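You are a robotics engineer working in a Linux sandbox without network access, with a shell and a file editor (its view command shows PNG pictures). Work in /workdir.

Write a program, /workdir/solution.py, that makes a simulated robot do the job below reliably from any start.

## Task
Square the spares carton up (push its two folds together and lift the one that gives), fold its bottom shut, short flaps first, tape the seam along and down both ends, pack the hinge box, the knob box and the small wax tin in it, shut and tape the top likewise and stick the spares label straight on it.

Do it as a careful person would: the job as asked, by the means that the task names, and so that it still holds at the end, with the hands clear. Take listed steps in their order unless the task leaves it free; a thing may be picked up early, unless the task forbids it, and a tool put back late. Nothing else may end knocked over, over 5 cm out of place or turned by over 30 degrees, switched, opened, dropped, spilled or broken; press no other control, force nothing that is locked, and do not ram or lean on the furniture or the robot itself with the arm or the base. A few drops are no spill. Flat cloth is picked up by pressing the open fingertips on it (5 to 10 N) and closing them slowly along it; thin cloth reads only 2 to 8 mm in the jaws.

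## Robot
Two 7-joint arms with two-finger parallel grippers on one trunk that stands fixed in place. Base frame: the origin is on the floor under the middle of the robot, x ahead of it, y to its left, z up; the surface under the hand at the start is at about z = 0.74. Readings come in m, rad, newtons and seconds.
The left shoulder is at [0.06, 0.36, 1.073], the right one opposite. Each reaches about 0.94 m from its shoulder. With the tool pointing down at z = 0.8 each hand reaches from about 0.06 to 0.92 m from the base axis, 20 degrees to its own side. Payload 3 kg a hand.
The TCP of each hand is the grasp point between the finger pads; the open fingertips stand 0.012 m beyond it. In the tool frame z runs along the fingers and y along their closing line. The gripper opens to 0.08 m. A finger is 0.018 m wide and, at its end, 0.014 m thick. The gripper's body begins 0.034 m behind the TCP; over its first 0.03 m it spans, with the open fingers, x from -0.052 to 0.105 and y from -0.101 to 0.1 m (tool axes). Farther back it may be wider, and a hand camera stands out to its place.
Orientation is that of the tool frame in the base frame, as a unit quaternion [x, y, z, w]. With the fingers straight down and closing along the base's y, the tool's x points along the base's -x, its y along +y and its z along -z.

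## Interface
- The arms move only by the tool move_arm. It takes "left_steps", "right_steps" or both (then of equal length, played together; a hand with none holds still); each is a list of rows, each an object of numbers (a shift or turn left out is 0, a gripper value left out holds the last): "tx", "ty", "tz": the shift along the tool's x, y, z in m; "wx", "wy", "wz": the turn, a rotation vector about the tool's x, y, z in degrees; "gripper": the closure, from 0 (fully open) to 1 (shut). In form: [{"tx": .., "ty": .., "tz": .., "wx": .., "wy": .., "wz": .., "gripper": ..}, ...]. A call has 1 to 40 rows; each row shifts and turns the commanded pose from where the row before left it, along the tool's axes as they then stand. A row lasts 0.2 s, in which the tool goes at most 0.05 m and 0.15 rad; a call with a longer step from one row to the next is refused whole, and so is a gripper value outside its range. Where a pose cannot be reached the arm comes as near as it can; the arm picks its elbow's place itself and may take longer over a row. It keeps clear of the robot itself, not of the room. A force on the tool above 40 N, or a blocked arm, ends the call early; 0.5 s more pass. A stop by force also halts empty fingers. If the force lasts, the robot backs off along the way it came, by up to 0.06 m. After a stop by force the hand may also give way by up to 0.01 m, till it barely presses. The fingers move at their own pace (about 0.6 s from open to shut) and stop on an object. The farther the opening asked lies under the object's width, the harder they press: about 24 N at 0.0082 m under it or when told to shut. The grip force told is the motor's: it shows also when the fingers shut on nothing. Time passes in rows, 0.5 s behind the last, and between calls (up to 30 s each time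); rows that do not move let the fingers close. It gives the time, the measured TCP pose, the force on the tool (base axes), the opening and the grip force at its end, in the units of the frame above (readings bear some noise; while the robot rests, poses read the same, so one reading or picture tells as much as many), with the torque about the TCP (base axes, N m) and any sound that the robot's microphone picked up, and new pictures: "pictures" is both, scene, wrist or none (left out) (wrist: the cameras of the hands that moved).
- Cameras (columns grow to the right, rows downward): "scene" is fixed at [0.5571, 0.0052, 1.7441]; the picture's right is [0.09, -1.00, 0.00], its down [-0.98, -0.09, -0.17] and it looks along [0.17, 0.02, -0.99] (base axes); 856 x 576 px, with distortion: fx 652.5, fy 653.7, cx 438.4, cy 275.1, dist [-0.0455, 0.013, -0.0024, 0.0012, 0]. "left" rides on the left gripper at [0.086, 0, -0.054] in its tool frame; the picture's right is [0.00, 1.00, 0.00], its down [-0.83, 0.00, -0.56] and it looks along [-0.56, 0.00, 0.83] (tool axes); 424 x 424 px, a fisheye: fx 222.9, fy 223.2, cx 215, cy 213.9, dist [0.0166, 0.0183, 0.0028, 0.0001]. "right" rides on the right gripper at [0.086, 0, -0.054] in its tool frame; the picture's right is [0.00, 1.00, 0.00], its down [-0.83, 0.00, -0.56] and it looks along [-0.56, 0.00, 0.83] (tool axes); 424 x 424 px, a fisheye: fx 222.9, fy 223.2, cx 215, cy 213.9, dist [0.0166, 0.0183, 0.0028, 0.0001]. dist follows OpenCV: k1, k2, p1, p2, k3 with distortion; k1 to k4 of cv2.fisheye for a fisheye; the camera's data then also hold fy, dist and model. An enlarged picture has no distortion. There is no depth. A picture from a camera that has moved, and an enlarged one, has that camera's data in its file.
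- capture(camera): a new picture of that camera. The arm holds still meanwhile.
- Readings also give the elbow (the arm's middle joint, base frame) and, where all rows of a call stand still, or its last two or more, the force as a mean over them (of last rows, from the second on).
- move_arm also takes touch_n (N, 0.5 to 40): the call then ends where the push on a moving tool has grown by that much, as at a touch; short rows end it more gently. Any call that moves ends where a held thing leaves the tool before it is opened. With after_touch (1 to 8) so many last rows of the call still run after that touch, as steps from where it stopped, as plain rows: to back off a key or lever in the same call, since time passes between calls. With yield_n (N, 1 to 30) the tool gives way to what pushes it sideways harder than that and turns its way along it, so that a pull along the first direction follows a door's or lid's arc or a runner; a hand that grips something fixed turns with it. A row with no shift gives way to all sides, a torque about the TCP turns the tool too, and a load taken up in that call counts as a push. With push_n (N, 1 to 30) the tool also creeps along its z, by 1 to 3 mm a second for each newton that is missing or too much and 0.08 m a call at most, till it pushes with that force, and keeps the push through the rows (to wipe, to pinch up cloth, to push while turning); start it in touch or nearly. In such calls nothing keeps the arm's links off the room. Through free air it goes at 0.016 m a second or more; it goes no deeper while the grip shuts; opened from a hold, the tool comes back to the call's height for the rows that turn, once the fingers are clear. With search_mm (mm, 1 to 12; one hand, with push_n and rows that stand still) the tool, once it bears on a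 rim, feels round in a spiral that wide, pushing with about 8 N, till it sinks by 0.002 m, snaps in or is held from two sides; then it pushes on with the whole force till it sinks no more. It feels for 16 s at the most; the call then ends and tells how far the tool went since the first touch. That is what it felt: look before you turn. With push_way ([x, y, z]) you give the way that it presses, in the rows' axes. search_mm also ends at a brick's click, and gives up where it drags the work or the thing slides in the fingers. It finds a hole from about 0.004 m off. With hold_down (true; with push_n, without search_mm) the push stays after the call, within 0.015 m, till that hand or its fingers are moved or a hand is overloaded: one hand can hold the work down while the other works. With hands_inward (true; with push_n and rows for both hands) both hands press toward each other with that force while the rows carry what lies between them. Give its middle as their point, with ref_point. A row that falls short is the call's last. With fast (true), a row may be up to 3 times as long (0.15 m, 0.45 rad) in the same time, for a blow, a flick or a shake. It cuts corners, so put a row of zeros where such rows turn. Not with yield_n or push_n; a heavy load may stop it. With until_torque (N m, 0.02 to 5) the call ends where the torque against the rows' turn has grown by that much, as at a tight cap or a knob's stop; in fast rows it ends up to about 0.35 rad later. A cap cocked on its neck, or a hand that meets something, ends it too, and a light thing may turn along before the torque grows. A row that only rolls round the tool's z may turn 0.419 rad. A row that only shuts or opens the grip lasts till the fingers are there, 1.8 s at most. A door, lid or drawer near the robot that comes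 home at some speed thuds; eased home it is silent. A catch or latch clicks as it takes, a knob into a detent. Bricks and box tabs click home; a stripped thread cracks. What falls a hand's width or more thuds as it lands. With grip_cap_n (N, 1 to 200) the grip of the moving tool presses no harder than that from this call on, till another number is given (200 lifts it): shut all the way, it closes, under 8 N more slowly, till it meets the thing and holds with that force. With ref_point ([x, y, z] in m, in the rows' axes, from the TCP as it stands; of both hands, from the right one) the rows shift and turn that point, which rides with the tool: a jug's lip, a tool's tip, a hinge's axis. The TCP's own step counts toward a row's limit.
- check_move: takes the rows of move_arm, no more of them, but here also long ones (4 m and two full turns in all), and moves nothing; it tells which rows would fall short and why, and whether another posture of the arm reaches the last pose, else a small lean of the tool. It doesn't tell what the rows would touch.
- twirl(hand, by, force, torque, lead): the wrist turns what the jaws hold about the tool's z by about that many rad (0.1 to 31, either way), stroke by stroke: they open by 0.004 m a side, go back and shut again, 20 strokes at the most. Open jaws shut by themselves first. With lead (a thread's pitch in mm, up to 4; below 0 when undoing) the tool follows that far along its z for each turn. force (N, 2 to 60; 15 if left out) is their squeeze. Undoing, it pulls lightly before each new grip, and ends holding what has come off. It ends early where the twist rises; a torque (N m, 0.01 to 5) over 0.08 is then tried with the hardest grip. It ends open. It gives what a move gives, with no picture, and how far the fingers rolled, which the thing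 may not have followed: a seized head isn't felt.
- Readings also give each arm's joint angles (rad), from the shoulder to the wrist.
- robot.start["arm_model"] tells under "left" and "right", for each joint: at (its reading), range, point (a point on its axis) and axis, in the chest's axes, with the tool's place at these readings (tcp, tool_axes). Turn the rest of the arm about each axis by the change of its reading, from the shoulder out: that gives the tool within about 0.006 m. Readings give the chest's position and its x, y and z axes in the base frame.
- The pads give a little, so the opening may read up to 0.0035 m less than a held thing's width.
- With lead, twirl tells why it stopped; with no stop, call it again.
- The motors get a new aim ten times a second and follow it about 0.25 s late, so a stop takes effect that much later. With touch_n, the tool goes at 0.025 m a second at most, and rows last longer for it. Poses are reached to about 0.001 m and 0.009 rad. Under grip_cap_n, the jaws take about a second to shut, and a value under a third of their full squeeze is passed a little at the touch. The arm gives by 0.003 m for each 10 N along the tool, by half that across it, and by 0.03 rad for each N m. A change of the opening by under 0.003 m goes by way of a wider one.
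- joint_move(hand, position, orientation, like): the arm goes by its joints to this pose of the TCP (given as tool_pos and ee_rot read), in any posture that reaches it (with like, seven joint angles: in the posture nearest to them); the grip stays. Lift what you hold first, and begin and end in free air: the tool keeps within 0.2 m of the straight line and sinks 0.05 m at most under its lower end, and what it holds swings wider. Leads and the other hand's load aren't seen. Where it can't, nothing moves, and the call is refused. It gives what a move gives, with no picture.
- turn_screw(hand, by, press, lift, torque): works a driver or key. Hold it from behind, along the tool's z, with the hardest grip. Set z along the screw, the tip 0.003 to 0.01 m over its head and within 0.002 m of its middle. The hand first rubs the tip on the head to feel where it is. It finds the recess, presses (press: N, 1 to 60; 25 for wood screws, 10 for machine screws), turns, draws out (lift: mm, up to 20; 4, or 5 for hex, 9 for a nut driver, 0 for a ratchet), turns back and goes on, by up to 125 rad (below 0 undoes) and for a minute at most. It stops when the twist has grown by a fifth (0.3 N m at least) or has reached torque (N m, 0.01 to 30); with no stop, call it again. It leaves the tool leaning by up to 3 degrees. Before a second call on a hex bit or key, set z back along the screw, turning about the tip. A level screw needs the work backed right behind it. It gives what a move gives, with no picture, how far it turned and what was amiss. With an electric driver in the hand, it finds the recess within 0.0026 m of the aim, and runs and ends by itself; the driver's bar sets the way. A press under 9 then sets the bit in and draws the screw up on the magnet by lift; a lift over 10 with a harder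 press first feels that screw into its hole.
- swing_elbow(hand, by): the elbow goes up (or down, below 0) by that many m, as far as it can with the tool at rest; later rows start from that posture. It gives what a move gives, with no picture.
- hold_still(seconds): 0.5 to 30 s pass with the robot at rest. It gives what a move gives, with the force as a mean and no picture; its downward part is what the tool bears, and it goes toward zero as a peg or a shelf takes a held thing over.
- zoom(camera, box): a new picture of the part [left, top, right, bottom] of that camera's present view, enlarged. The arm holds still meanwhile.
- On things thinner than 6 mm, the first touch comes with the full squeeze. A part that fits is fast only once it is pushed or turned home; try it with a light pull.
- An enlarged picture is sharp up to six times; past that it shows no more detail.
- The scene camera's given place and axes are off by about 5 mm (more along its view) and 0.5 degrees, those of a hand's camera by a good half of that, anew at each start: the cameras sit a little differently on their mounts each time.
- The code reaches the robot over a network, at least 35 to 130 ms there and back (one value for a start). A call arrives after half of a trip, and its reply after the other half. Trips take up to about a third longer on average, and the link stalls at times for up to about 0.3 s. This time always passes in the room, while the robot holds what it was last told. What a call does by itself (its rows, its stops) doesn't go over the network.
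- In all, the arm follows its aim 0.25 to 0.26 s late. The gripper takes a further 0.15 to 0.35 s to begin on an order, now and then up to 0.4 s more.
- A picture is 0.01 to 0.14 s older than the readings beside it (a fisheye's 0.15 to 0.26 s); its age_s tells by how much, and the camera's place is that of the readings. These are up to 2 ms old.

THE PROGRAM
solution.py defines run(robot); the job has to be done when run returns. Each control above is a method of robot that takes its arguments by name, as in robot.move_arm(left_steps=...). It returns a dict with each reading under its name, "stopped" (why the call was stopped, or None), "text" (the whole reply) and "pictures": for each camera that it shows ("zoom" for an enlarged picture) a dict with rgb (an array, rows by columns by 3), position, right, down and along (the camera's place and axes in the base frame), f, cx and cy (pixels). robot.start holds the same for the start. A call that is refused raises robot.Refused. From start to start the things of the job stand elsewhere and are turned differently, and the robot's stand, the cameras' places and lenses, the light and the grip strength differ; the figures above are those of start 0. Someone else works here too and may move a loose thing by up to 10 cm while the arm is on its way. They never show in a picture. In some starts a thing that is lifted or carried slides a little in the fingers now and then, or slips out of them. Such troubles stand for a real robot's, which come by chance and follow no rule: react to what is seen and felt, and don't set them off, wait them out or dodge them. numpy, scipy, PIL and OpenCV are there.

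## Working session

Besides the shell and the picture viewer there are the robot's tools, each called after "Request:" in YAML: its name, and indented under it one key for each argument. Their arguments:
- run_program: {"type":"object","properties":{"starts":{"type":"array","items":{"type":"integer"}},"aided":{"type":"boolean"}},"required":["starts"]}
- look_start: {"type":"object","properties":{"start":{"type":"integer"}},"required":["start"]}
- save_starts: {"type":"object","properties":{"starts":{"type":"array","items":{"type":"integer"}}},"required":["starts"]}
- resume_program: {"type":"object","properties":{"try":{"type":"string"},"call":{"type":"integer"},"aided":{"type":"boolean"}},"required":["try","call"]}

Start 0 reads:
time: 0.0
left_tool_pos: [0.6035, 0.3446, 1.0142]
left_ee_rot: [0.0, 1.0, 0.0, 0.0]
left_ft_force: [-0.4, 0.4, 0.4]
left_moment: [-0.01, 0.01, 0.02]
left_grip_width: 0.0797
left_grip_force: 0.0
left_joint angles: [0.026, 0.051, 0.002, 2.161, 0.0, 0.93, 0.028]
left_elbow: [0.1589, 0.3564, 1.3856]
right_tool_pos: [0.5592, -0.1582, 1.0254]
right_ee_rot: [0.0, 1.0, 0.0, 0.0]
right_ft_force: [0.0, 0.1, -0.6]
right_moment: [-0.03, -0.01, -0.01]
right_grip_width: 0.0799
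right_grip_force: 0.1
right_joint angles: [0.307, 0.023, 0.077, 2.166, -0.002, 0.955, 0.386]
right_elbow: [0.1439, -0.3242, 1.3875]
chest position: [-0.0001, -0.0, 1.0728]
chest axes: [[1.0, 0.0, 0.0], [0.0, 1.0, 0.0], [0.0, 0.0, 1.0]]
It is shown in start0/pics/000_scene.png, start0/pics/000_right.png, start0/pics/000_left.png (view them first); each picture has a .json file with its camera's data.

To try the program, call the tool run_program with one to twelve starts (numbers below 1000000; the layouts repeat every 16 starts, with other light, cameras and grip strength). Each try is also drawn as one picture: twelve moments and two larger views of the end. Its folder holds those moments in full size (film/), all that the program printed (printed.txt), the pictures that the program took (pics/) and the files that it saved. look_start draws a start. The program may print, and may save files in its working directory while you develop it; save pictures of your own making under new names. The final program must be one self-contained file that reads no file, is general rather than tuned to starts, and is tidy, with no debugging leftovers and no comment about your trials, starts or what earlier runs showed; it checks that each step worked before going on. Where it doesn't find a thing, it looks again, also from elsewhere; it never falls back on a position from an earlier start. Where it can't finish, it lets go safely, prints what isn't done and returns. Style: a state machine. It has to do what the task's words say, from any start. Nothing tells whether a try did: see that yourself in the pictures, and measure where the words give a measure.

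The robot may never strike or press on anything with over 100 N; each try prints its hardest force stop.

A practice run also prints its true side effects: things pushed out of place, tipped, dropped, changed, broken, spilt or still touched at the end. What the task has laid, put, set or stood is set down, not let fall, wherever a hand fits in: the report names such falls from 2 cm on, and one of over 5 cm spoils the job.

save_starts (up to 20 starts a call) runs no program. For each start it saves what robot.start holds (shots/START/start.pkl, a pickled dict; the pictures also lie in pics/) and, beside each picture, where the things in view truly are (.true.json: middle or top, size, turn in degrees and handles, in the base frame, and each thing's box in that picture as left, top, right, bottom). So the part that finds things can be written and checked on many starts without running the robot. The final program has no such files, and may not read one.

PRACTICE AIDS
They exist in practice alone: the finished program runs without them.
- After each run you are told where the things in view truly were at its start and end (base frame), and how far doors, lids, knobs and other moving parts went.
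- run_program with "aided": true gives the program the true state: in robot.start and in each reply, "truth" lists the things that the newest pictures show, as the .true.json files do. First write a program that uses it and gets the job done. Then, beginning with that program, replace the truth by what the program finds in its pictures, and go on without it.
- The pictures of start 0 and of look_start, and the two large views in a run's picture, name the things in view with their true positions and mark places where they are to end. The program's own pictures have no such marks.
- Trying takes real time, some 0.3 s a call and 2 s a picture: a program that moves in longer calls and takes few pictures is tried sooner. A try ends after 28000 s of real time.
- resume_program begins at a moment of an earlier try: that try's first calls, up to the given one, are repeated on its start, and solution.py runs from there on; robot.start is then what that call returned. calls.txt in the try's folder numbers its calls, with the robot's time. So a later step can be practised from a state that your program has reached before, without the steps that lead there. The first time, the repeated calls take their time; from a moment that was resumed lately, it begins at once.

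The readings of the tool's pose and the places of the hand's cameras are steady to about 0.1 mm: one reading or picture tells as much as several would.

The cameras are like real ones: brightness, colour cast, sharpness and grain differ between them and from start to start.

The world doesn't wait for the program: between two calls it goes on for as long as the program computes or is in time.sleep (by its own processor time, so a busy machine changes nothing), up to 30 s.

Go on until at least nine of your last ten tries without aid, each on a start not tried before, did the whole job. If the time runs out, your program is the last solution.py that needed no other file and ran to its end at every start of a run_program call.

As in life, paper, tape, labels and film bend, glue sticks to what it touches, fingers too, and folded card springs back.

```bash
cd /workdir; ls -laR . | head -50; cat start0/pics/*.json; nproc; free -g; python3 -V
```

```text
.:
total 16
drwxr-xr-x  4 agent agent 4096 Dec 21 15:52 .
drwxr-xr-x 22 root  root  4096 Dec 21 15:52 ..
drwxr-xr-x  2 agent agent 4096 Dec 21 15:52 pics
drwxr-xr-x  3 agent agent 4096 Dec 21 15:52 start0

./pics:
total 8
drwxr-xr-x 2 agent agent 4096 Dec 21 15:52 .
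drwxr-xr-x 4 agent agent 4096 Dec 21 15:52 ..

./start0:
total 12
drwxr-xr-x 3 agent agent 4096 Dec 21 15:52 .
drwxr-xr-x 4 agent agent 4096 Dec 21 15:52 ..
drwxr-xr-x 2 agent agent 4096 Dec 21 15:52 pics

./start0/pics:
total 1072
drwxr-xr-x 2 agent agent   4096 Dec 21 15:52 .
drwxr-xr-x 3 agent agent   4096 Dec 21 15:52 ..
-rw-r--r-- 1 agent agent    269 Jan  1  1970 000_left.json
-rw-r--r-- 1 agent agent 240438 Jan  1  1970 000_left.png
-rw-r--r-- 1 agent agent    271 Jan  1  1970 000_right.json
-rw-r--r-- 1 agent agent 239593 Jan  1  1970 000_right.png
-rw-r--r-- 1 agent agent    276 Jan  1  1970 000_scene.json
-rw-r--r-- 1 agent agent 591838 Jan  1  1970 000_scene.png
{"position": [0.5172, 0.3452, 1.0684], "right": [0.0004, 1.0, -0.001], "down": [0.8264, 0.0002, 0.5631], "along": [0.5631, -0.001, -0.8264], "f": 222.9, "cx": 215.0, "cy": 213.9, "fy": 223.2, "dist": [0.0166, 0.0183, 0.0028, 0.0001], "model": "fisheye", "age_s": 0.221}{"position": [0.4726, -0.1581, 1.0802], "right": [0.0001, 1.0, -0.0007], "down": [0.8264, 0.0002, 0.5631], "along": [0.5631, -0.0006, -0.8264], "f": 222.9, "cx": 215.0, "cy": 213.9, "fy": 223.2, "dist": [0.0166, 0.0183, 0.0028, 0.0001], "model": "fisheye", "age_s": 0.21}{"position": [0.5571, 0.0052, 1.7441], "right": [0.0945, -0.9955, 0.0], "down": [-0.9809, -0.0931, -0.1707], "along": [0.1699, 0.0161, -0.9853], "f": 652.5, "cx": 438.4, "cy": 275.1, "fy": 653.7, "dist": [-0.0455, 0.013, -0.0024, 0.0012, 0], "model": "radial", "age_s": 0.107}2
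               total        used        free      shared  buff/cache   available
Mem:               3           0           3           0           0           3
Swap:              0           0           0
Python 3.13.15
```

View /workdir/start0/pics/000_scene.png

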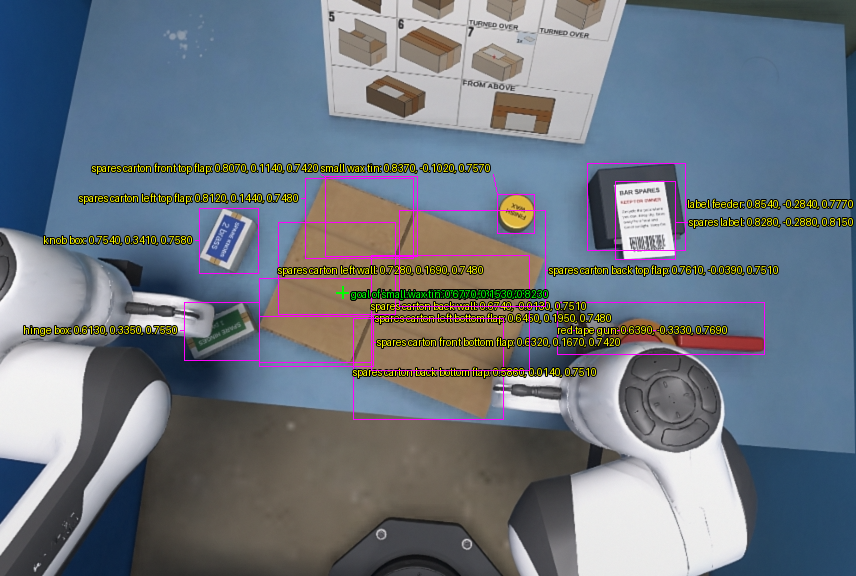

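View /workdir/start0/pics/000_left.png

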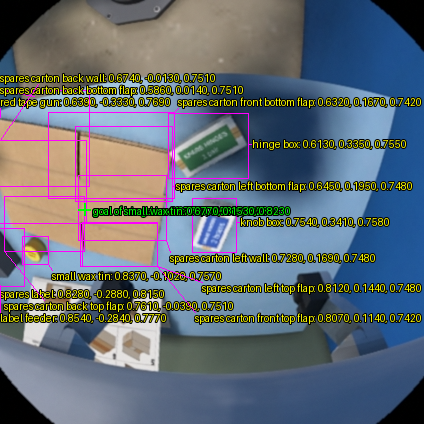

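View /workdir/start0/pics/000_right.png

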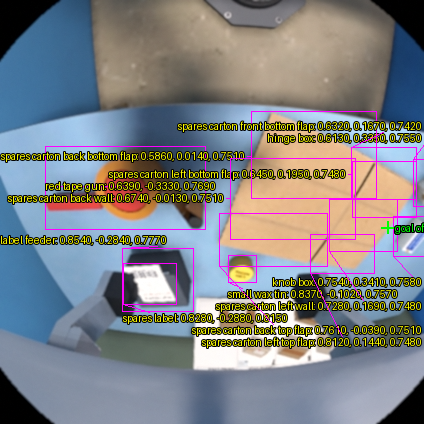

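Request:
save_starts:
  starts: [0,1,2,3,4,5,6,7,8,9,10,11,12,13,14,15]

```text
shots/0: start.pkl, pics/000_scene.true.json, pics/000_right.true.json, pics/000_left.true.json
shots/1: start.pkl, pics/000_scene.true.json, pics/000_right.true.json, pics/000_left.true.json
shots/2: start.pkl, pics/000_scene.true.json, pics/000_right.true.json, pics/000_left.true.json
shots/3: start.pkl, pics/000_scene.true.json, pics/000_right.true.json, pics/000_left.true.json
shots/4: start.pkl, pics/000_scene.true.json, pics/000_right.true.json, pics/000_left.true.json
shots/5: start.pkl, pics/000_scene.true.json, pics/000_right.true.json, pics/000_left.true.json
shots/6: start.pkl, pics/000_scene.true.json, pics/000_right.true.json, pics/000_left.true.json
shots/7: start.pkl, pics/000_scene.true.json, pics/000_right.true.json, pics/000_left.true.json
shots/8: start.pkl, pics/000_scene.true.json, pics/000_right.true.json, pics/000_left.true.json
shots/9: start.pkl, pics/000_scene.true.json, pics/000_right.true.json, pics/000_left.true.json
shots/10: start.pkl, pics/000_scene.true.json, pics/000_right.true.json, pics/000_left.true.json
shots/11: start.pkl, pics/000_scene.true.json, pics/000_right.true.json, pics/000_left.true.json
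shots/12: start.pkl, pics/000_scene.true.json, pics/000_right.true.json, pics/000_left.true.json
shots/13: start.pkl, pics/000_scene.true.json, pics/000_right.true.json, pics/000_left.true.json
shots/14: start.pkl, pics/000_scene.true.json, pics/000_right.true.json, pics/000_left.true.json
shots/15: start.pkl, pics/000_scene.true.json, pics/000_right.true.json, pics/000_left.true.json
```

```bash
cd /workdir; ls shots/0 shots/0/pics; cat shots/0/pics/000_scene.true.json; python3 -c "
import pickle
s=pickle.load(open('shots/0/start.pkl','rb'))
for k,v in s.items():
    if k=='pictures':
        for c,p in v.items(): print(c,{a:(b if a!='rgb' else b.shape) for a,b in p.items()})
    else: print(k,repr(v))
"; pip list 2>/dev/null
```

```text
shots/0:
pics
start.pkl

shots/0/pics:
000_left.json
000_left.png
000_left.true.json
000_right.json
000_right.png
000_right.true.json
000_scene.json
000_scene.png
000_scene.true.json
{"time_s": 0.0, "things": [{"name": "hinge box", "centre": [0.613, 0.335, 0.755], "size": [0.1, 0.048, 0.03], "yaw": 121.0, "tilt": 0, "foot_top_z": [0.74, 0.77], "box": [184, 302, 259, 360]}, {"name": "spares carton inside", "top": [0.677, 0.153, 0.823], "size": [0.208, 0.148], "yaw": -107.0}, {"name": "knob box", "centre": [0.754, 0.341, 0.758], "size": [0.085, 0.052, 0.036], "yaw": 162.0, "tilt": 0, "foot_top_z": [0.74, 0.776], "box": [199, 208, 258, 273]}, {"name": "small wax tin", "centre": [0.837, -0.102, 0.757], "size": [0.056, 0.056, 0.034], "yaw": 72.0, "tilt": 0, "foot_top_z": [0.74, 0.774], "box": [497, 194, 534, 233]}, {"name": "spares label", "centre": [0.828, -0.288, 0.815], "size": [0.076, 0.114, 0.0], "yaw": -80.0, "tilt": 0, "foot_top_z": [0.814, 0.816], "box": [615, 181, 675, 259]}, {"name": "red tape gun", "centre": [0.639, -0.333, 0.769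], "size": [0.307, 0.125, 0.058], "yaw": 92.0, "tilt": 0, "foot_top_z": [0.74, 0.798], "handles": [[0.66, -0.426, 0.769]], "box": [557, 302, 764, 354]}, {"name": "spares carton left bottom flap", "centre": [0.645, 0.195, 0.748], "handles": [[0.606, 0.179, 0.749]], "moves": "turns", "axis": [-0.29, -0.96, 0.03], "pivot": [0.684, 0.183, 0.748], "now": 0.0, "shut_open": [90.0, 0.0], "box": [259, 278, 371, 362]}, {"name": "spares carton back bottom flap", "centre": [0.586, 0.014, 0.751], "handles": [[0.545, -0.011, 0.751]], "moves": "turns", "axis": [-0.29, -0.96, 0.0], "pivot": [0.625, 0.002, 0.751], "now": 0.0, "shut_open": [90.0, 0.0], "box": [353, 318, 503, 419]}, {"name": "spares carton front bottom flap", "centre": [0.632, 0.167, 0.742], "handles": [[0.612, 0.21, 0.742]], "moves": "turns", "axis": [0.29, 0.96, 0.0], "pivot": [0.671, 0.155, 0.742], "now": 0.0, "shut_open": [90.0, 0.0], "box": [259, 316, 373, 366]}, {"name": "spares carton back wall", "centre": [0.674, -0.013, 0.751], "moves": "turns", "axis": [-0.96, 0.29, 0.0], "pivot": [0.642, -0.118, 0.749], "now": 178.0, "shut_open": [90.0, 0.0], "box": [371, 255, 529, 370]}, {"name": "spares carton left wall", "centre": [0.728, 0.169, 0.748], "moves": "turns", "axis": [-0.96, 0.29, 0.0], "pivot": [0.705, 0.093, 0.749], "now": 2.0, "shut_open": [90.0, 0.0], "box": [278, 222, 395, 314]}, {"name": "spares carton back top flap", "centre": [0.761, -0.039, 0.751], "handles": [[0.792, -0.048, 0.751]], "moves": "turns", "axis": [0.29, 0.96, 0.0], "pivot": [0.723, -0.027, 0.751], "now": 0.0, "shut_open": [90.0, 0.0], "box": [399, 210, 545, 306]}, {"name": "spares carton left top flap", "centre": [0.812, 0.144, 0.748], "handles": [[0.843, 0.135, 0.748]], "moves": "turns", "axis": [0.29, 0.96, -0.03], "pivot": [0.773, 0.156,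 0.748], "now": 0.0, "shut_open": [90.0, 0.0], "box": [305, 178, 413, 258]}, {"name": "label feeder", "centre": [0.854, -0.284, 0.777], "size": [0.12, 0.118, 0.075], "yaw": -80.0, "tilt": 0, "foot_top_z": [0.74, 0.815], "box": [587, 163, 685, 250]}, {"name": "spares carton front top flap", "centre": [0.807, 0.114, 0.742], "handles": [[0.838, 0.105, 0.742]], "moves": "turns", "axis": [-0.29, -0.96, 0.0], "pivot": [0.768, 0.126, 0.742], "now": 0.0, "shut_open": [90.0, 0.0], "box": [325, 176, 417, 256]}]}stopped None
text 'time: 0.0\nleft_tool_pos: [0.6035, 0.3446, 1.0142]\nleft_ee_rot: [0.0, 1.0, 0.0, 0.0]\nleft_ft_force: [-0.4, 0.4, 0.4]\nleft_moment: [-0.01, 0.01, 0.02]\nleft_grip_width: 0.0797\nleft_grip_force: 0.0\nleft_joint angles: [0.026, 0.051, 0.002, 2.161, 0.0, 0.93, 0.028]\nleft_elbow: [0.1589, 0.3564, 1.3856]\nright_tool_pos: [0.5592, -0.1582, 1.0254]\nright_ee_rot: [0.0, 1.0, 0.0, 0.0]\nright_ft_force: [0.0, 0.1, -0.6]\nright_moment: [-0.03, -0.01, -0.01]\nright_grip_width: 0.0799\nright_grip_force: 0.1\nright_joint angles: [0.307, 0.023, 0.077, 2.166, -0.002, 0.955, 0.386]\nright_elbow: [0.1439, -0.3242, 1.3875]\nchest position: [-0.0001, -0.0, 1.0728]\nchest axes: [[1.0, 0.0, 0.0], [0.0, 1.0, 0.0], [0.0, 0.0, 1.0]]'
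time 0.0
left_tool_pos [0.6035, 0.3446, 1.0142]
left_ee_rot [0.0, 1.0, 0.0, 0.0]
left_ft_force [-0.4, 0.4, 0.4]
left_moment [-0.01, 0.01, 0.02]
left_grip_width 0.0797
left_grip_force 0.0
left_joint angles [0.026, 0.051, 0.002, 2.161, 0.0, 0.93, 0.028]
left_elbow [0.1589, 0.3564, 1.3856]
right_tool_pos [0.5592, -0.1582, 1.0254]
right_ee_rot [0.0, 1.0, 0.0, 0.0]
right_ft_force [0.0, 0.1, -0.6]
right_moment [-0.03, -0.01, -0.01]
right_grip_width 0.0799
right_grip_force 0.1
right_joint angles [0.307, 0.023, 0.077, 2.166, -0.002, 0.955, 0.386]
right_elbow [0.1439, -0.3242, 1.3875]
chest position [-0.0001, -0.0, 1.0728]
chest axes [[1.0, 0.0, 0.0], [0.0, 1.0, 0.0], [0.0, 0.0, 1.0]]
scene {'position': array([0.5571, 0.0052, 1.7441]), 'right': array([ 0.0945, -0.9955,  0.    ]), 'down': array([-0.9809, -0.0931, -0.1707]), 'along': array([ 0.1699,  0.0161, -0.9853]), 'f': 652.5, 'cx': 438.4, 'cy': 275.1, 'fy': 653.7, 'dist': array([-0.0455,  0.013 , -0.0024,  0.0012,  0.    ]), 'model': 'radial', 'age_s': 0.107, 'rgb': (576, 856, 3)}
right {'position': array([ 0.4726, -0.1581,  1.0802]), 'right': array([ 1.e-04,  1.e+00, -7.e-04]), 'down': array([8.264e-01, 2.000e-04, 5.631e-01]), 'along': array([ 5.631e-01, -6.000e-04, -8.264e-01]), 'f': 222.9, 'cx': 215.0, 'cy': 213.9, 'fy': 223.2, 'dist': array([0.0166, 0.0183, 0.0028, 0.0001]), 'model': 'fisheye', 'age_s': 0.21, 'rgb': (424, 424, 3)}
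left {'position': array([0.5172, 0.3452, 1.0684]), 'right': array([ 4.e-04,  1.e+00, -1.e-03]), 'down': array([8.264e-01, 2.000e-04, 5.631e-01]), 'along': array([ 0.5631, -0.001 , -0.8264]), 'f': 222.9, 'cx': 215.0, 'cy': 213.9, 'fy': 223.2, 'dist': array([0.0166, 0.0183, 0.0028, 0.0001]), 'model': 'fisheye', 'age_s': 0.221, 'rgb': (424, 424, 3)}
arm_model {'left': {'at': [0.02618, 0.05079, 0.00227, 2.16019, -0.00017, 0.93078, 0.02845], 'range': [[-2.86234, 2.86234], [-1.72788, 1.72788], [-2.86234, 2.86234], [0.10472, 3.03687], [-2.86234, 2.86234], [-0.57596, 3.12414], [-3.64774, 2.07694]], 'point': [[0.06, 0.36, 0.0], [0.06, 0.36, 0.0], [0.076, 0.3596, 0.3156], [0.1584, 0.3572, 0.3114], [0.5155, 0.3471, 0.1482], [0.5155, 0.3471, 0.1482], [0.6035, 0.3446, 0.0412]], 'axis': [[0.0, 0.0, -1.0], [0.0262, 0.9997, 0.0], [-0.0507, 0.0013, -0.9987], [0.0284, 0.9996, -0.0001], [-0.8017, 0.0228, 0.5973], [0.0285, 0.9996, 0.0], [0.0, 0.0, 1.0]], 'slides': [False, False, False, False, False, False, False], 'tcp': [0.6035, 0.3446, -0.0588], 'tool_axes': [[-1.0, 0.0001, 0.0], [0.0001, 1.0, 0.0], [0.0, 0.0, -1.0]]}, 'right': {'at': [0.307, 0.02182, 0.07749, 2.16543, -0.00209, 0.95435, 0.38572], 'range': [[-2.86234, 2.86234], [-1.72788, 1.72788], [-2.86234, 2.86234], [0.10472, 3.03687], [-2.86234, 2.86234], [-0.57596, 3.12414], [-3.64774, 2.07694]], 'point': [[0.06, -0.36, 0.0], [0.06, -0.36, 0.0], [0.0666, -0.3579, 0.3159], [0.143, -0.327, 0.3141], [0.4776, -0.1913, 0.1594], [0.4776, -0.1913, 0.1594], [0.5591, -0.1582, 0.0524]], 'axis': [[0.0, 0.0, 1.0], [-0.3022, 0.9532, 0.0], [0.0208, 0.0066, 0.9998], [-0.3751, 0.927, 0.0017], [0.756, 0.307, -0.5782], [-0.3763, 0.9265, 0.0], [0.0, -0.0001, -1.0]], 'slides': [False, False, False, False, False, False, False], 'tcp': [0.5591, -0.1582, -0.0476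], 'tool_axes': [[-1.0, 0.0, 0.0], [0.0, 1.0, -0.0001], [0.0, -0.0001, -1.0]]}}
```

```bash
cd /workdir; python3 -c "
from PIL import Image
for k in range(2):
    W=Image.new('RGB',(856*2,576*4))
    for i in range(8):
        W.paste(Image.open(f'shots/{k*8+i}/pics/000_scene.png'),((i%2)*856,(i//2)*576))
    W.save(f'pics/all{k}.png')
"; python3 -c "import cv2,scipy,numpy;print(cv2.__version__,scipy.__version__,numpy.__version__)"; python3 -c "import matplotlib"; python3 -c "import mujoco"; which gcc g++ cc
```

```text
4.12.0 1.16.1 2.3.5Traceback (most recent call last):
  File "<string>", line 1, in <module>
    import matplotlib
ModuleNotFoundError: No module named 'matplotlib'
which: no gcc in (/usr/local/sbin:/usr/local/bin:/usr/sbin:/usr/bin:/sbin:/bin)
which: no g++ in (/usr/local/sbin:/usr/local/bin:/usr/sbin:/usr/bin:/sbin:/bin)
which: no cc in (/usr/local/sbin:/usr/local/bin:/usr/sbin:/usr/bin:/sbin:/bin)
```

View /workdir/pics/all0.png

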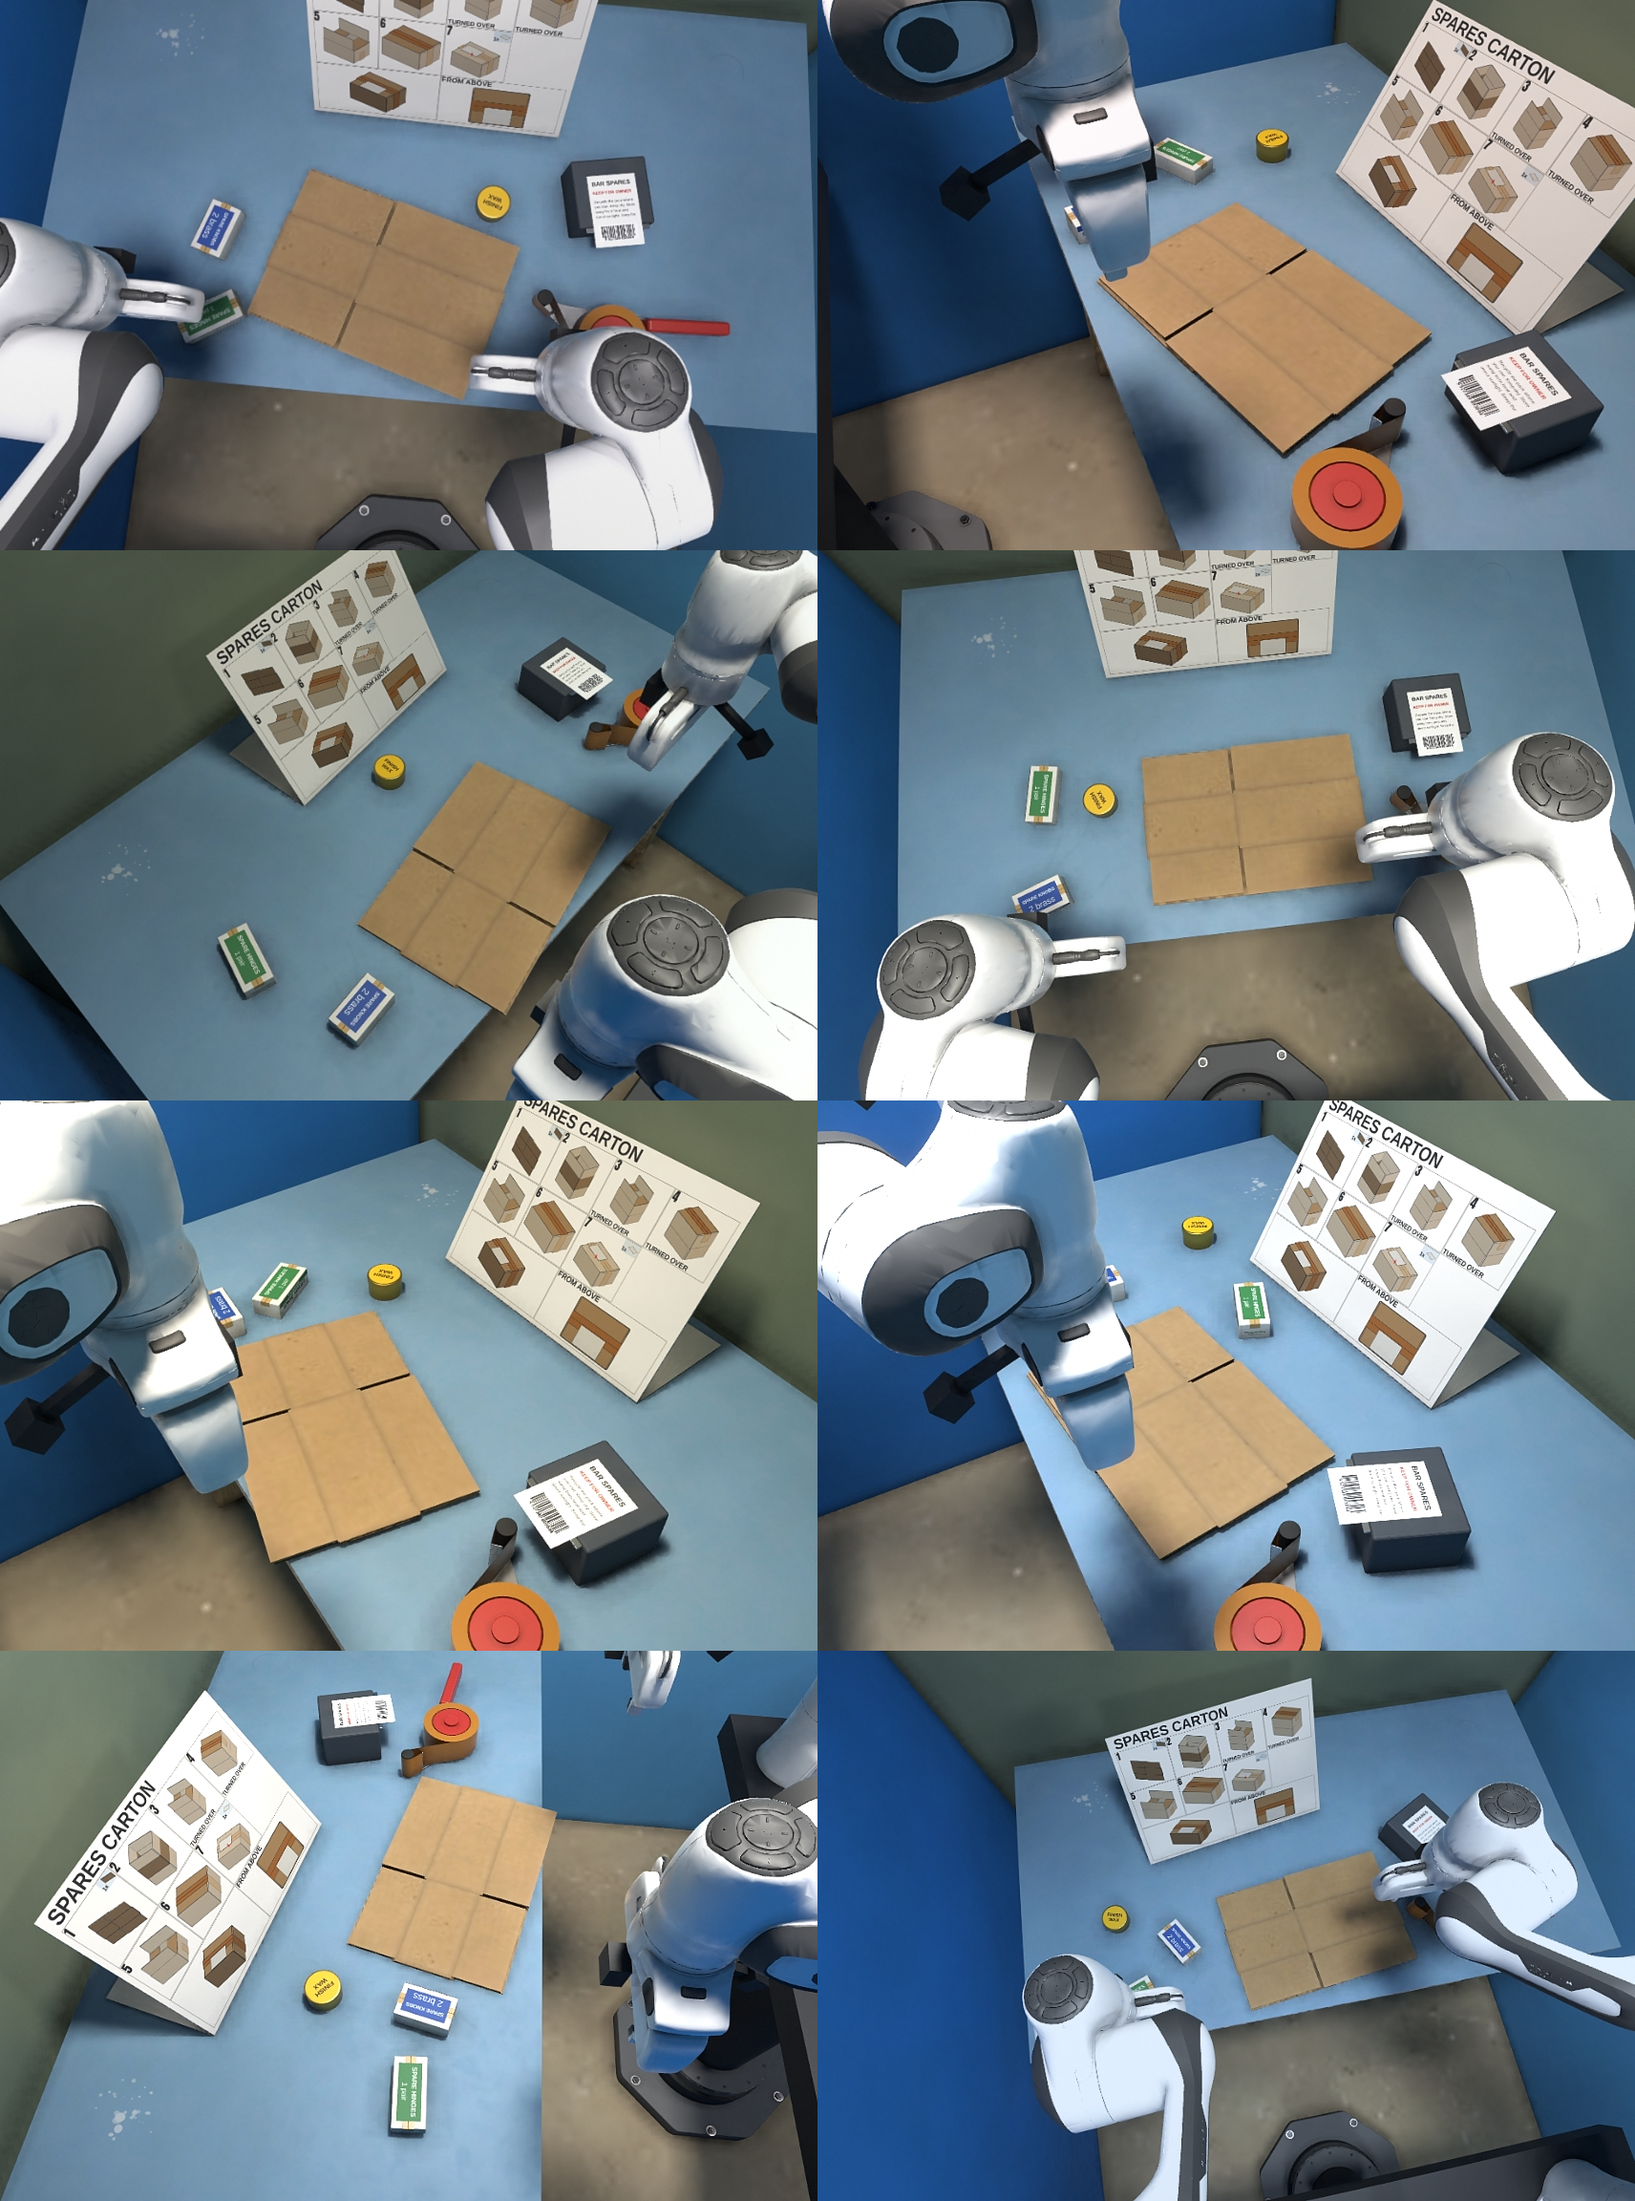

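View /workdir/pics/all1.png

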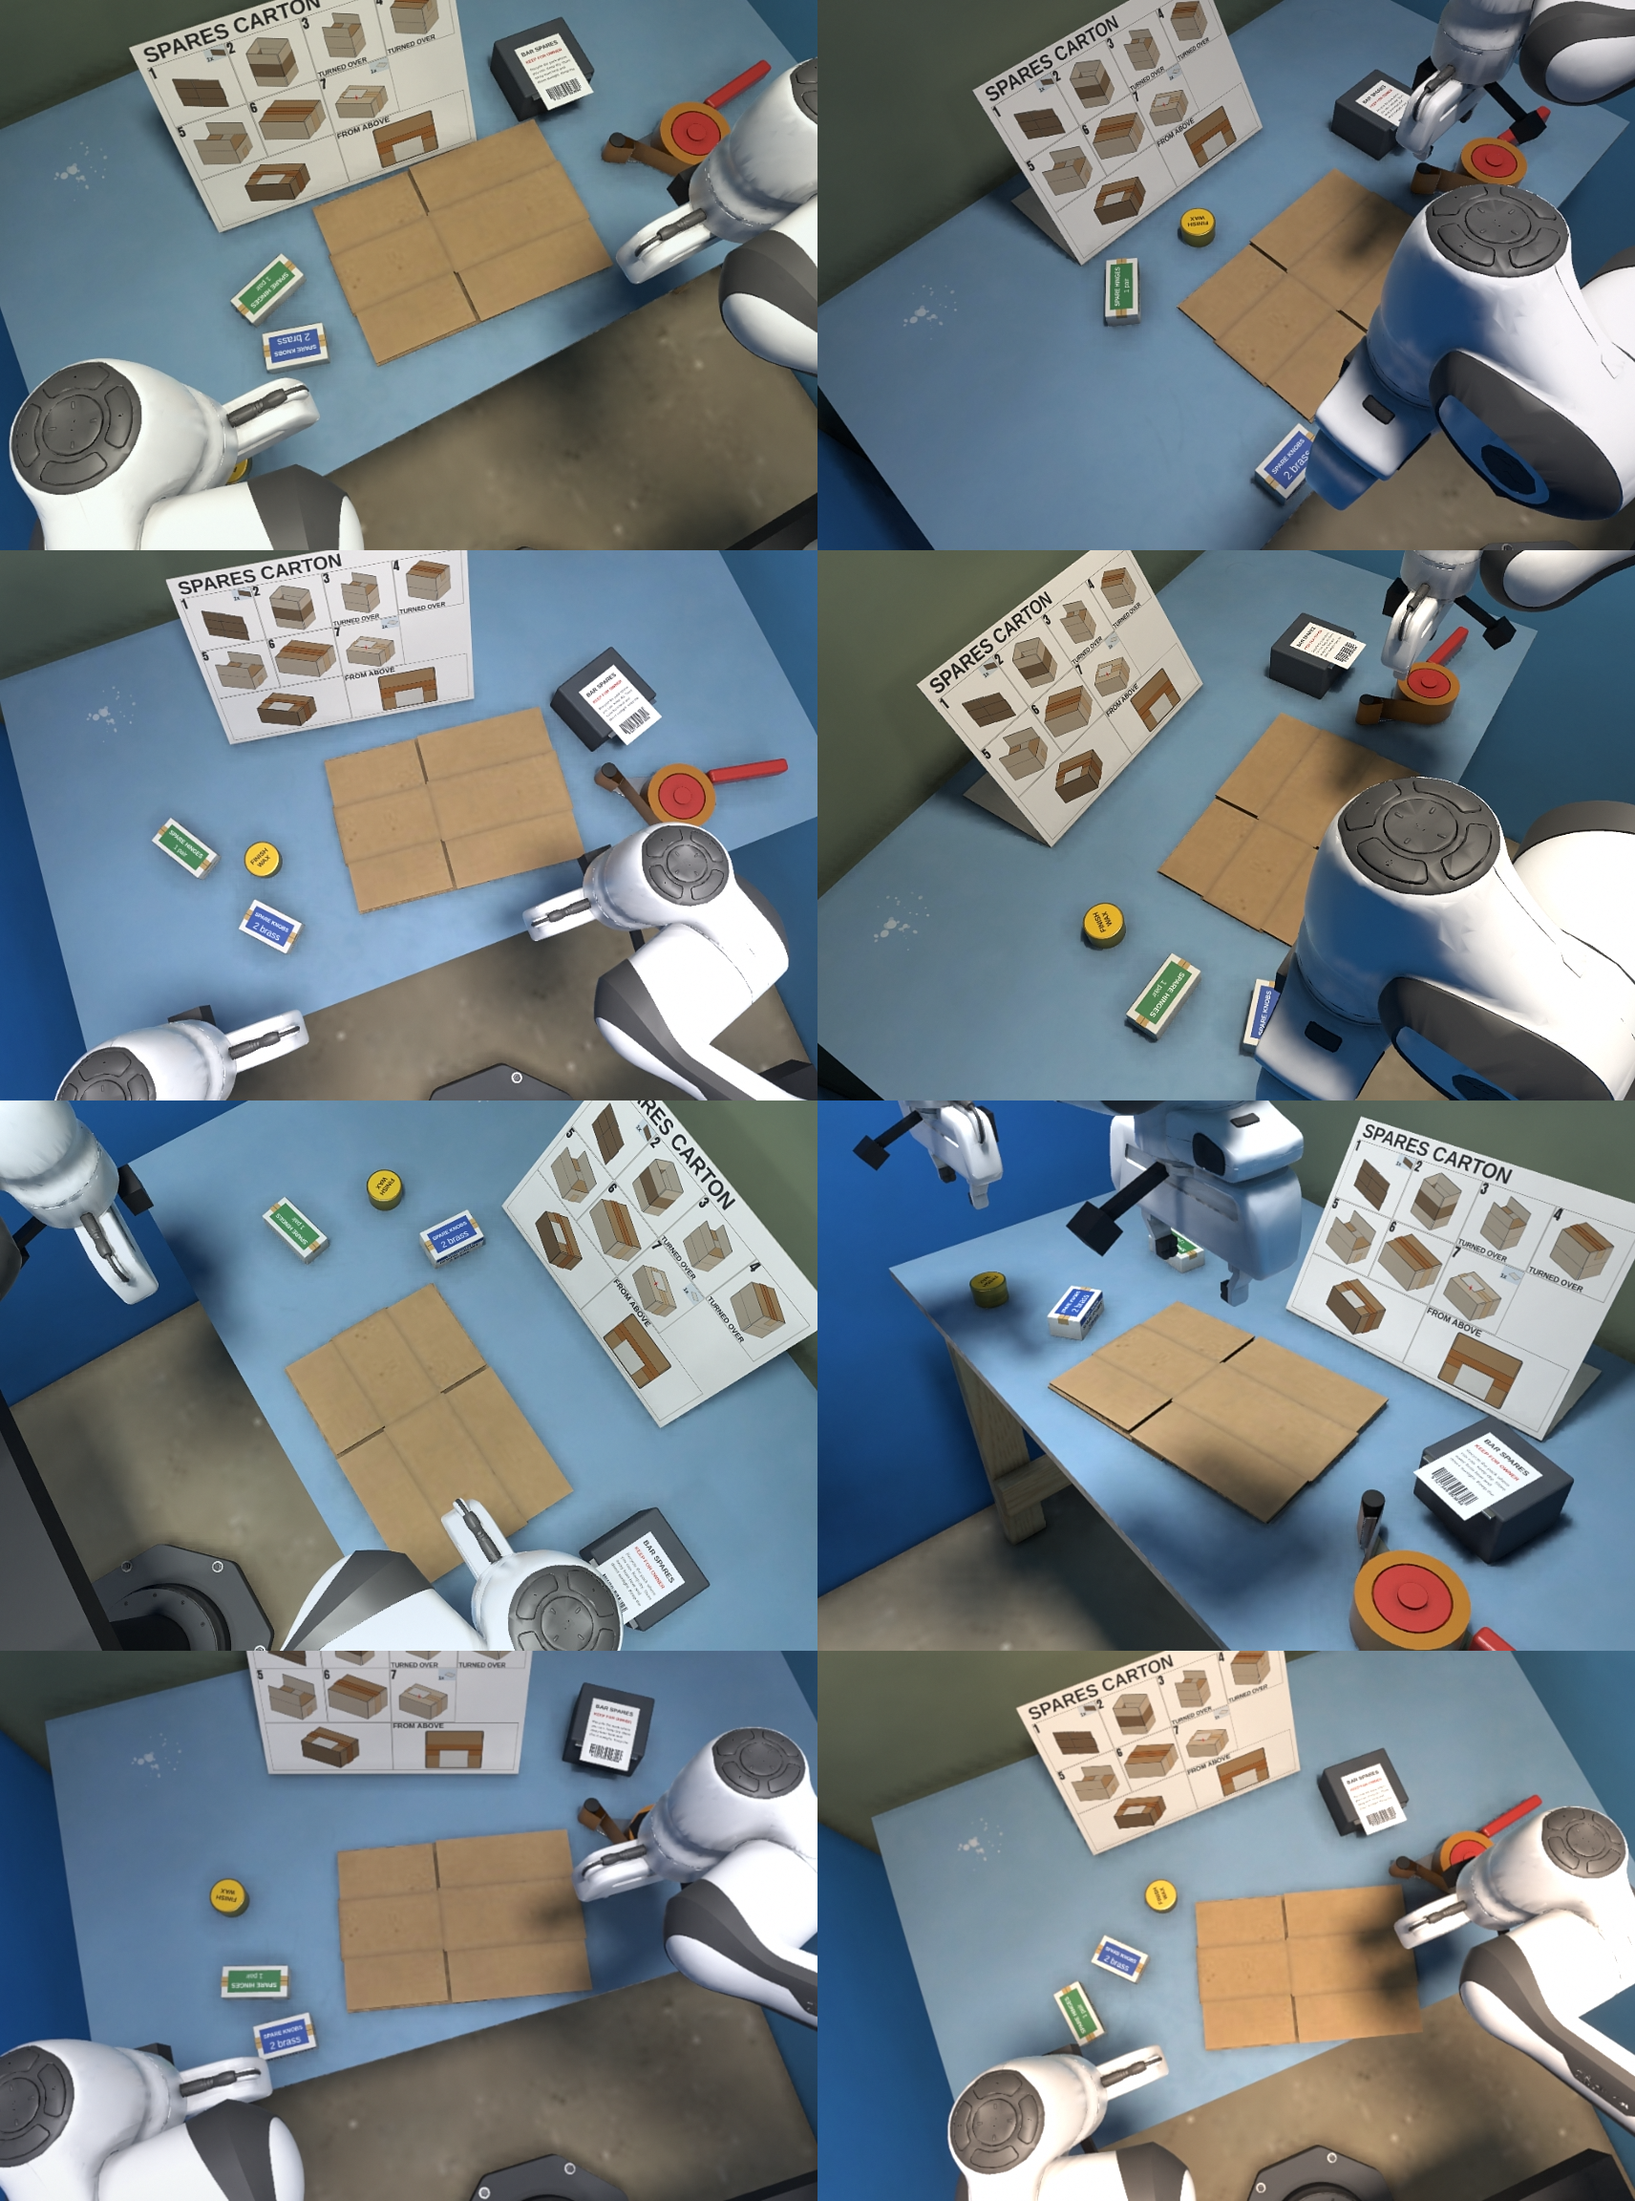

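```bash
cd /workdir; cat > tab.py <<'E'
import json,pickle,numpy as np
for s in range(16):
    T={}
    for c in ['scene','left','right']:
        for t in json.load(open(f'shots/{s}/pics/000_{c}.true.json'))['things']: T[t['name']]=t
    st=pickle.load(open(f'shots/{s}/start.pkl','rb'))
    def f(n):
        t=T.get(n)
        if not t: return '-'
        return f"{t.get('centre',t.get('top'))} {t.get('yaw')}"
    print(s,'cam',st['pictures']['scene']['position'],st['pictures']['scene']['f'],'chest',st['chest position'],'sh',st['arm_model']['left']['point'][0])
    print('  in',f('spares carton inside'),T['spares carton inside']['size'],'gun',f('red tape gun'),'feed',f('label feeder'),'lab',f('spares label'))
    print('  hinge',f('hinge box'),'knob',f('knob box'),'tin',f('small wax tin'), [n for n in T if 'carton' not in n and n not in ('hinge box','knob box','small wax tin','red tape gun','label feeder','spares label')])
E
python3 tab.py
```

```text
0 cam [0.5571 0.0052 1.7441] 652.5 chest [-0.0001, -0.0, 1.0728] sh [0.06, 0.36, 0.0]
  in [0.677, 0.153, 0.823] -107.0 [0.208, 0.148] gun [0.639, -0.333, 0.769] 92.0 feed [0.854, -0.284, 0.777] -80.0 lab [0.828, -0.288, 0.815] -80.0
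  hinge [0.613, 0.335, 0.755] 121.0 knob [0.754, 0.341, 0.758] 162.0 tin [0.837, -0.102, 0.757] 72.0 []
1 cam [ 0.4338 -0.7794  1.4352] 742.3 chest [0.0001, -0.0001, 1.0729] sh [0.06, 0.36, 0.0]
  in [0.653, -0.126, 0.823] -73.0 [0.208, 0.148] gun [0.666, -0.535, 0.769] 65.0 feed - lab [0.885, -0.467, 0.815] -94.0
  hinge [0.743, 0.159, 0.755] 119.0 knob [0.575, 0.068, 0.758] 6.0 tin [0.898, 0.132, 0.757] -172.0 []
2 cam [0.3924 0.6095 1.68  ] 678.3 chest [0.0001, 0.0, 1.073] sh [0.06, 0.36, 0.0]
  in [0.593, 0.238, 0.823] -79.0 [0.208, 0.148] gun [0.65, -0.315, 0.769] 94.0 feed [0.813, -0.24, 0.777] -95.0 lab [0.787, -0.238, 0.815] -95.0
  hinge [0.819, 0.532, 0.755] 165.0 knob [0.64, 0.465, 0.758] 95.0 tin [0.909, 0.137, 0.757] 179.0 []
3 cam [ 0.4896 -0.0253  1.7524] 626.7 chest [-0.0, 0.0, 1.0731] sh [0.06, 0.36, 0.0]
  in [0.655, 0.0, 0.823] -90.0 [0.208, 0.148] gun [0.635, -0.466, 0.769] 82.0 feed [0.841, -0.4, 0.777] -90.0 lab [0.815, -0.4, 0.815] -90.0
  hinge [0.779, 0.282, 0.755] 172.0 knob [0.597, 0.29, 0.758] -70.0 tin [0.757, 0.182, 0.757] 26.0 []
4 cam [ 0.4351 -0.5767  1.495 ] 771.7 chest [0.0001, -0.0001, 1.0731] sh [0.06, 0.36, 0.0]
  in [0.681, 0.123, 0.823] -102.0 [0.208, 0.148] gun [0.696, -0.385, 0.769] 80.0 feed - lab [0.844, -0.282, 0.815] -99.0
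  hinge [0.773, 0.31, 0.755] 36.0 knob [0.664, 0.305, 0.758] 88.0 tin [0.919, 0.23, 0.757] 129.0 []
5 cam [ 0.4584 -0.616   1.4938] 771.7 chest [0.0002, -0.0, 1.073] sh [0.06, 0.36, 0.0]
  in [0.647, 0.089, 0.823] -83.0 [0.208, 0.148] gun [0.65, -0.374, 0.769] 78.0 feed [0.864, -0.273, 0.777] -113.0 lab [0.84, -0.263, 0.815] -113.0
  hinge [0.897, 0.145, 0.755] -113.0 knob [0.699, 0.306, 0.758] 179.0 tin [0.914, 0.37, 0.757] 154.0 []
6 cam [0.7138 0.5492 1.6024] 618.5 chest [0.0002, -0.0001, 1.0731] sh [0.06, 0.36, 0.0]
  in [0.681, 0.062, 0.823] -103.0 [0.208, 0.148] gun [0.748, -0.384, 0.769] 82.0 feed - lab [0.913, -0.335, 0.815] -75.0
  hinge [0.748, 0.357, 0.755] 94.0 knob [0.737, 0.23, 0.758] -12.0 tin [0.896, 0.216, 0.757] 48.0 []
7 cam [0.4176 0.2373 1.7721] 504.2 chest [-0.0, -0.0, 1.073] sh [0.06, 0.36, 0.0]
  in [0.629, 0.088, 0.823] -84.0 [0.208, 0.148] gun [0.612, -0.344, 0.769] 82.0 feed [0.847, -0.265, 0.777] -61.0 lab [0.825, -0.278, 0.815] -61.0
  hinge [0.602, 0.423, 0.755] -70.0 knob [0.7, 0.307, 0.758] -149.0 tin [0.777, 0.436, 0.757] -105.0 []
8 cam [0.4275 0.0764 1.7209] 737.1 chest [-0.0, -0.0001, 1.073] sh [0.06, 0.36, 0.0]
  in [0.688, -0.069, 0.823] -94.0 [0.208, 0.148] gun [0.707, -0.57, 0.769] 98.0 feed - lab [0.874, -0.389, 0.815] -94.0
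  hinge [0.777, 0.135, 0.755] 109.0 knob [0.681, 0.134, 0.758] 74.0 tin [0.581, 0.279, 0.757] 45.0 []
9 cam [0.4265 0.4984 1.5781] 678.0 chest [-0.0001, 0.0001, 1.0728] sh [0.06, 0.36, 0.0]
  in [0.655, 0.1, 0.823] -90.0 [0.208, 0.148] gun [0.635, -0.366, 0.769] 82.0 feed [0.841, -0.3, 0.777] -90.0 lab [0.815, -0.3, 0.815] -90.0
  hinge [0.903, 0.249, 0.755] -41.0 knob [0.549, 0.271, 0.758] -90.0 tin [0.906, 0.088, 0.757] 51.0 []
10 cam [0.5107 0.0311 1.8269] 714.6 chest [0.0001, -0.0, 1.0729] sh [0.06, 0.36, 0.0]
  in [0.701, -0.034, 0.823] -96.0 [0.208, 0.148] gun [0.619, -0.496, 0.769] 79.0 feed [0.81, -0.413, 0.777] -72.0 lab [0.786, -0.421, 0.815] -72.0
  hinge [0.821, 0.309, 0.755] -148.0 knob [0.654, 0.216, 0.758] -137.0 tin [0.759, 0.197, 0.757] -66.0 []
11 cam [0.4749 0.4649 1.577 ] 678.9 chest [-0.0001, 0.0, 1.073] sh [0.06, 0.36, 0.0]
  in [0.655, 0.0, 0.823] -90.0 [0.208, 0.148] gun [0.635, -0.466, 0.769] 82.0 feed [0.841, -0.4, 0.777] -90.0 lab [0.815, -0.4, 0.815] -90.0
  hinge [0.707, 0.26, 0.755] 89.0 knob [0.576, 0.214, 0.758] -70.0 tin [0.835, 0.223, 0.757] -30.0 []
12 cam [ 0.5887 -0.1342  1.7652] 751.3 chest [-0.0, -0.0001, 1.0732] sh [0.06, 0.36, 0.0]
  in [0.655, 0.1, 0.823] -90.0 [0.208, 0.148] gun [0.635, -0.366, 0.769] 82.0 feed [0.841, -0.3, 0.777] -90.0 lab [0.815, -0.3, 0.815] -90.0
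  hinge [0.693, 0.389, 0.755] 103.0 knob [0.89, 0.248, 0.758] -3.0 tin [0.846, 0.375, 0.757] -157.0 []
13 cam [ 0.2667 -0.6482  1.3937] 771.7 chest [-0.0001, -0.0001, 1.0729] sh [0.06, 0.36, 0.0]
  in [0.671, 0.01, 0.823] -80.0 [0.208, 0.148] gun [0.663, -0.483, 0.769] 89.0 feed - lab [0.812, -0.402, 0.815] -99.0
  hinge [0.905, 0.263, 0.755] 88.0 knob [0.677, 0.206, 0.758] 35.0 tin [0.604, 0.35, 0.757] -154.0 []
14 cam [0.4339 0.1846 1.7607] 703.7 chest [0.0, -0.0001, 1.073] sh [0.06, 0.36, 0.0]
  in [0.654, 0.139, 0.823] -101.0 [0.208, 0.148] gun [0.714, -0.323, 0.769] 79.0 feed [0.913, -0.27, 0.777] -121.0 lab [0.891, -0.256, 0.815] -121.0
  hinge [0.669, 0.382, 0.755] 75.0 knob [0.576, 0.357, 0.758] -91.0 tin [0.812, 0.394, 0.757] 65.0 []
15 cam [0.5893 0.0286 1.747 ] 601.2 chest [0.0001, 0.0001, 1.0731] sh [0.06, 0.36, 0.0]
  in [0.64, -0.056, 0.823] -108.0 [0.208, 0.148] gun [0.728, -0.516, 0.769] 100.0 feed [0.901, -0.365, 0.777] -91.0 lab [0.875, -0.364, 0.815] -91.0
  hinge [0.73, 0.247, 0.755] 7.0 knob [0.79, 0.15, 0.758] -137.0 tin [0.868, 0.044, 0.757] 0.0 []
```

```bash
cd /workdir; cat > solution.py <<'E'
import numpy as np
def run(robot):
    print([m for m in dir(robot) if not m.startswith('_')])
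    for b in ([20,30,350,410],[380,0,560,150],[310,20,430,130],[350,120,600,380],[60,200,240,400],[180,130,340,330]):
        r=robot.zoom(camera='scene',box=b)
        print(r['text'], r['pictures']['zoom']['rgb'].shape, {k:v for k,v in r['pictures']['zoom'].items() if k!='rgb'})
E
```

```text
(no output)
```

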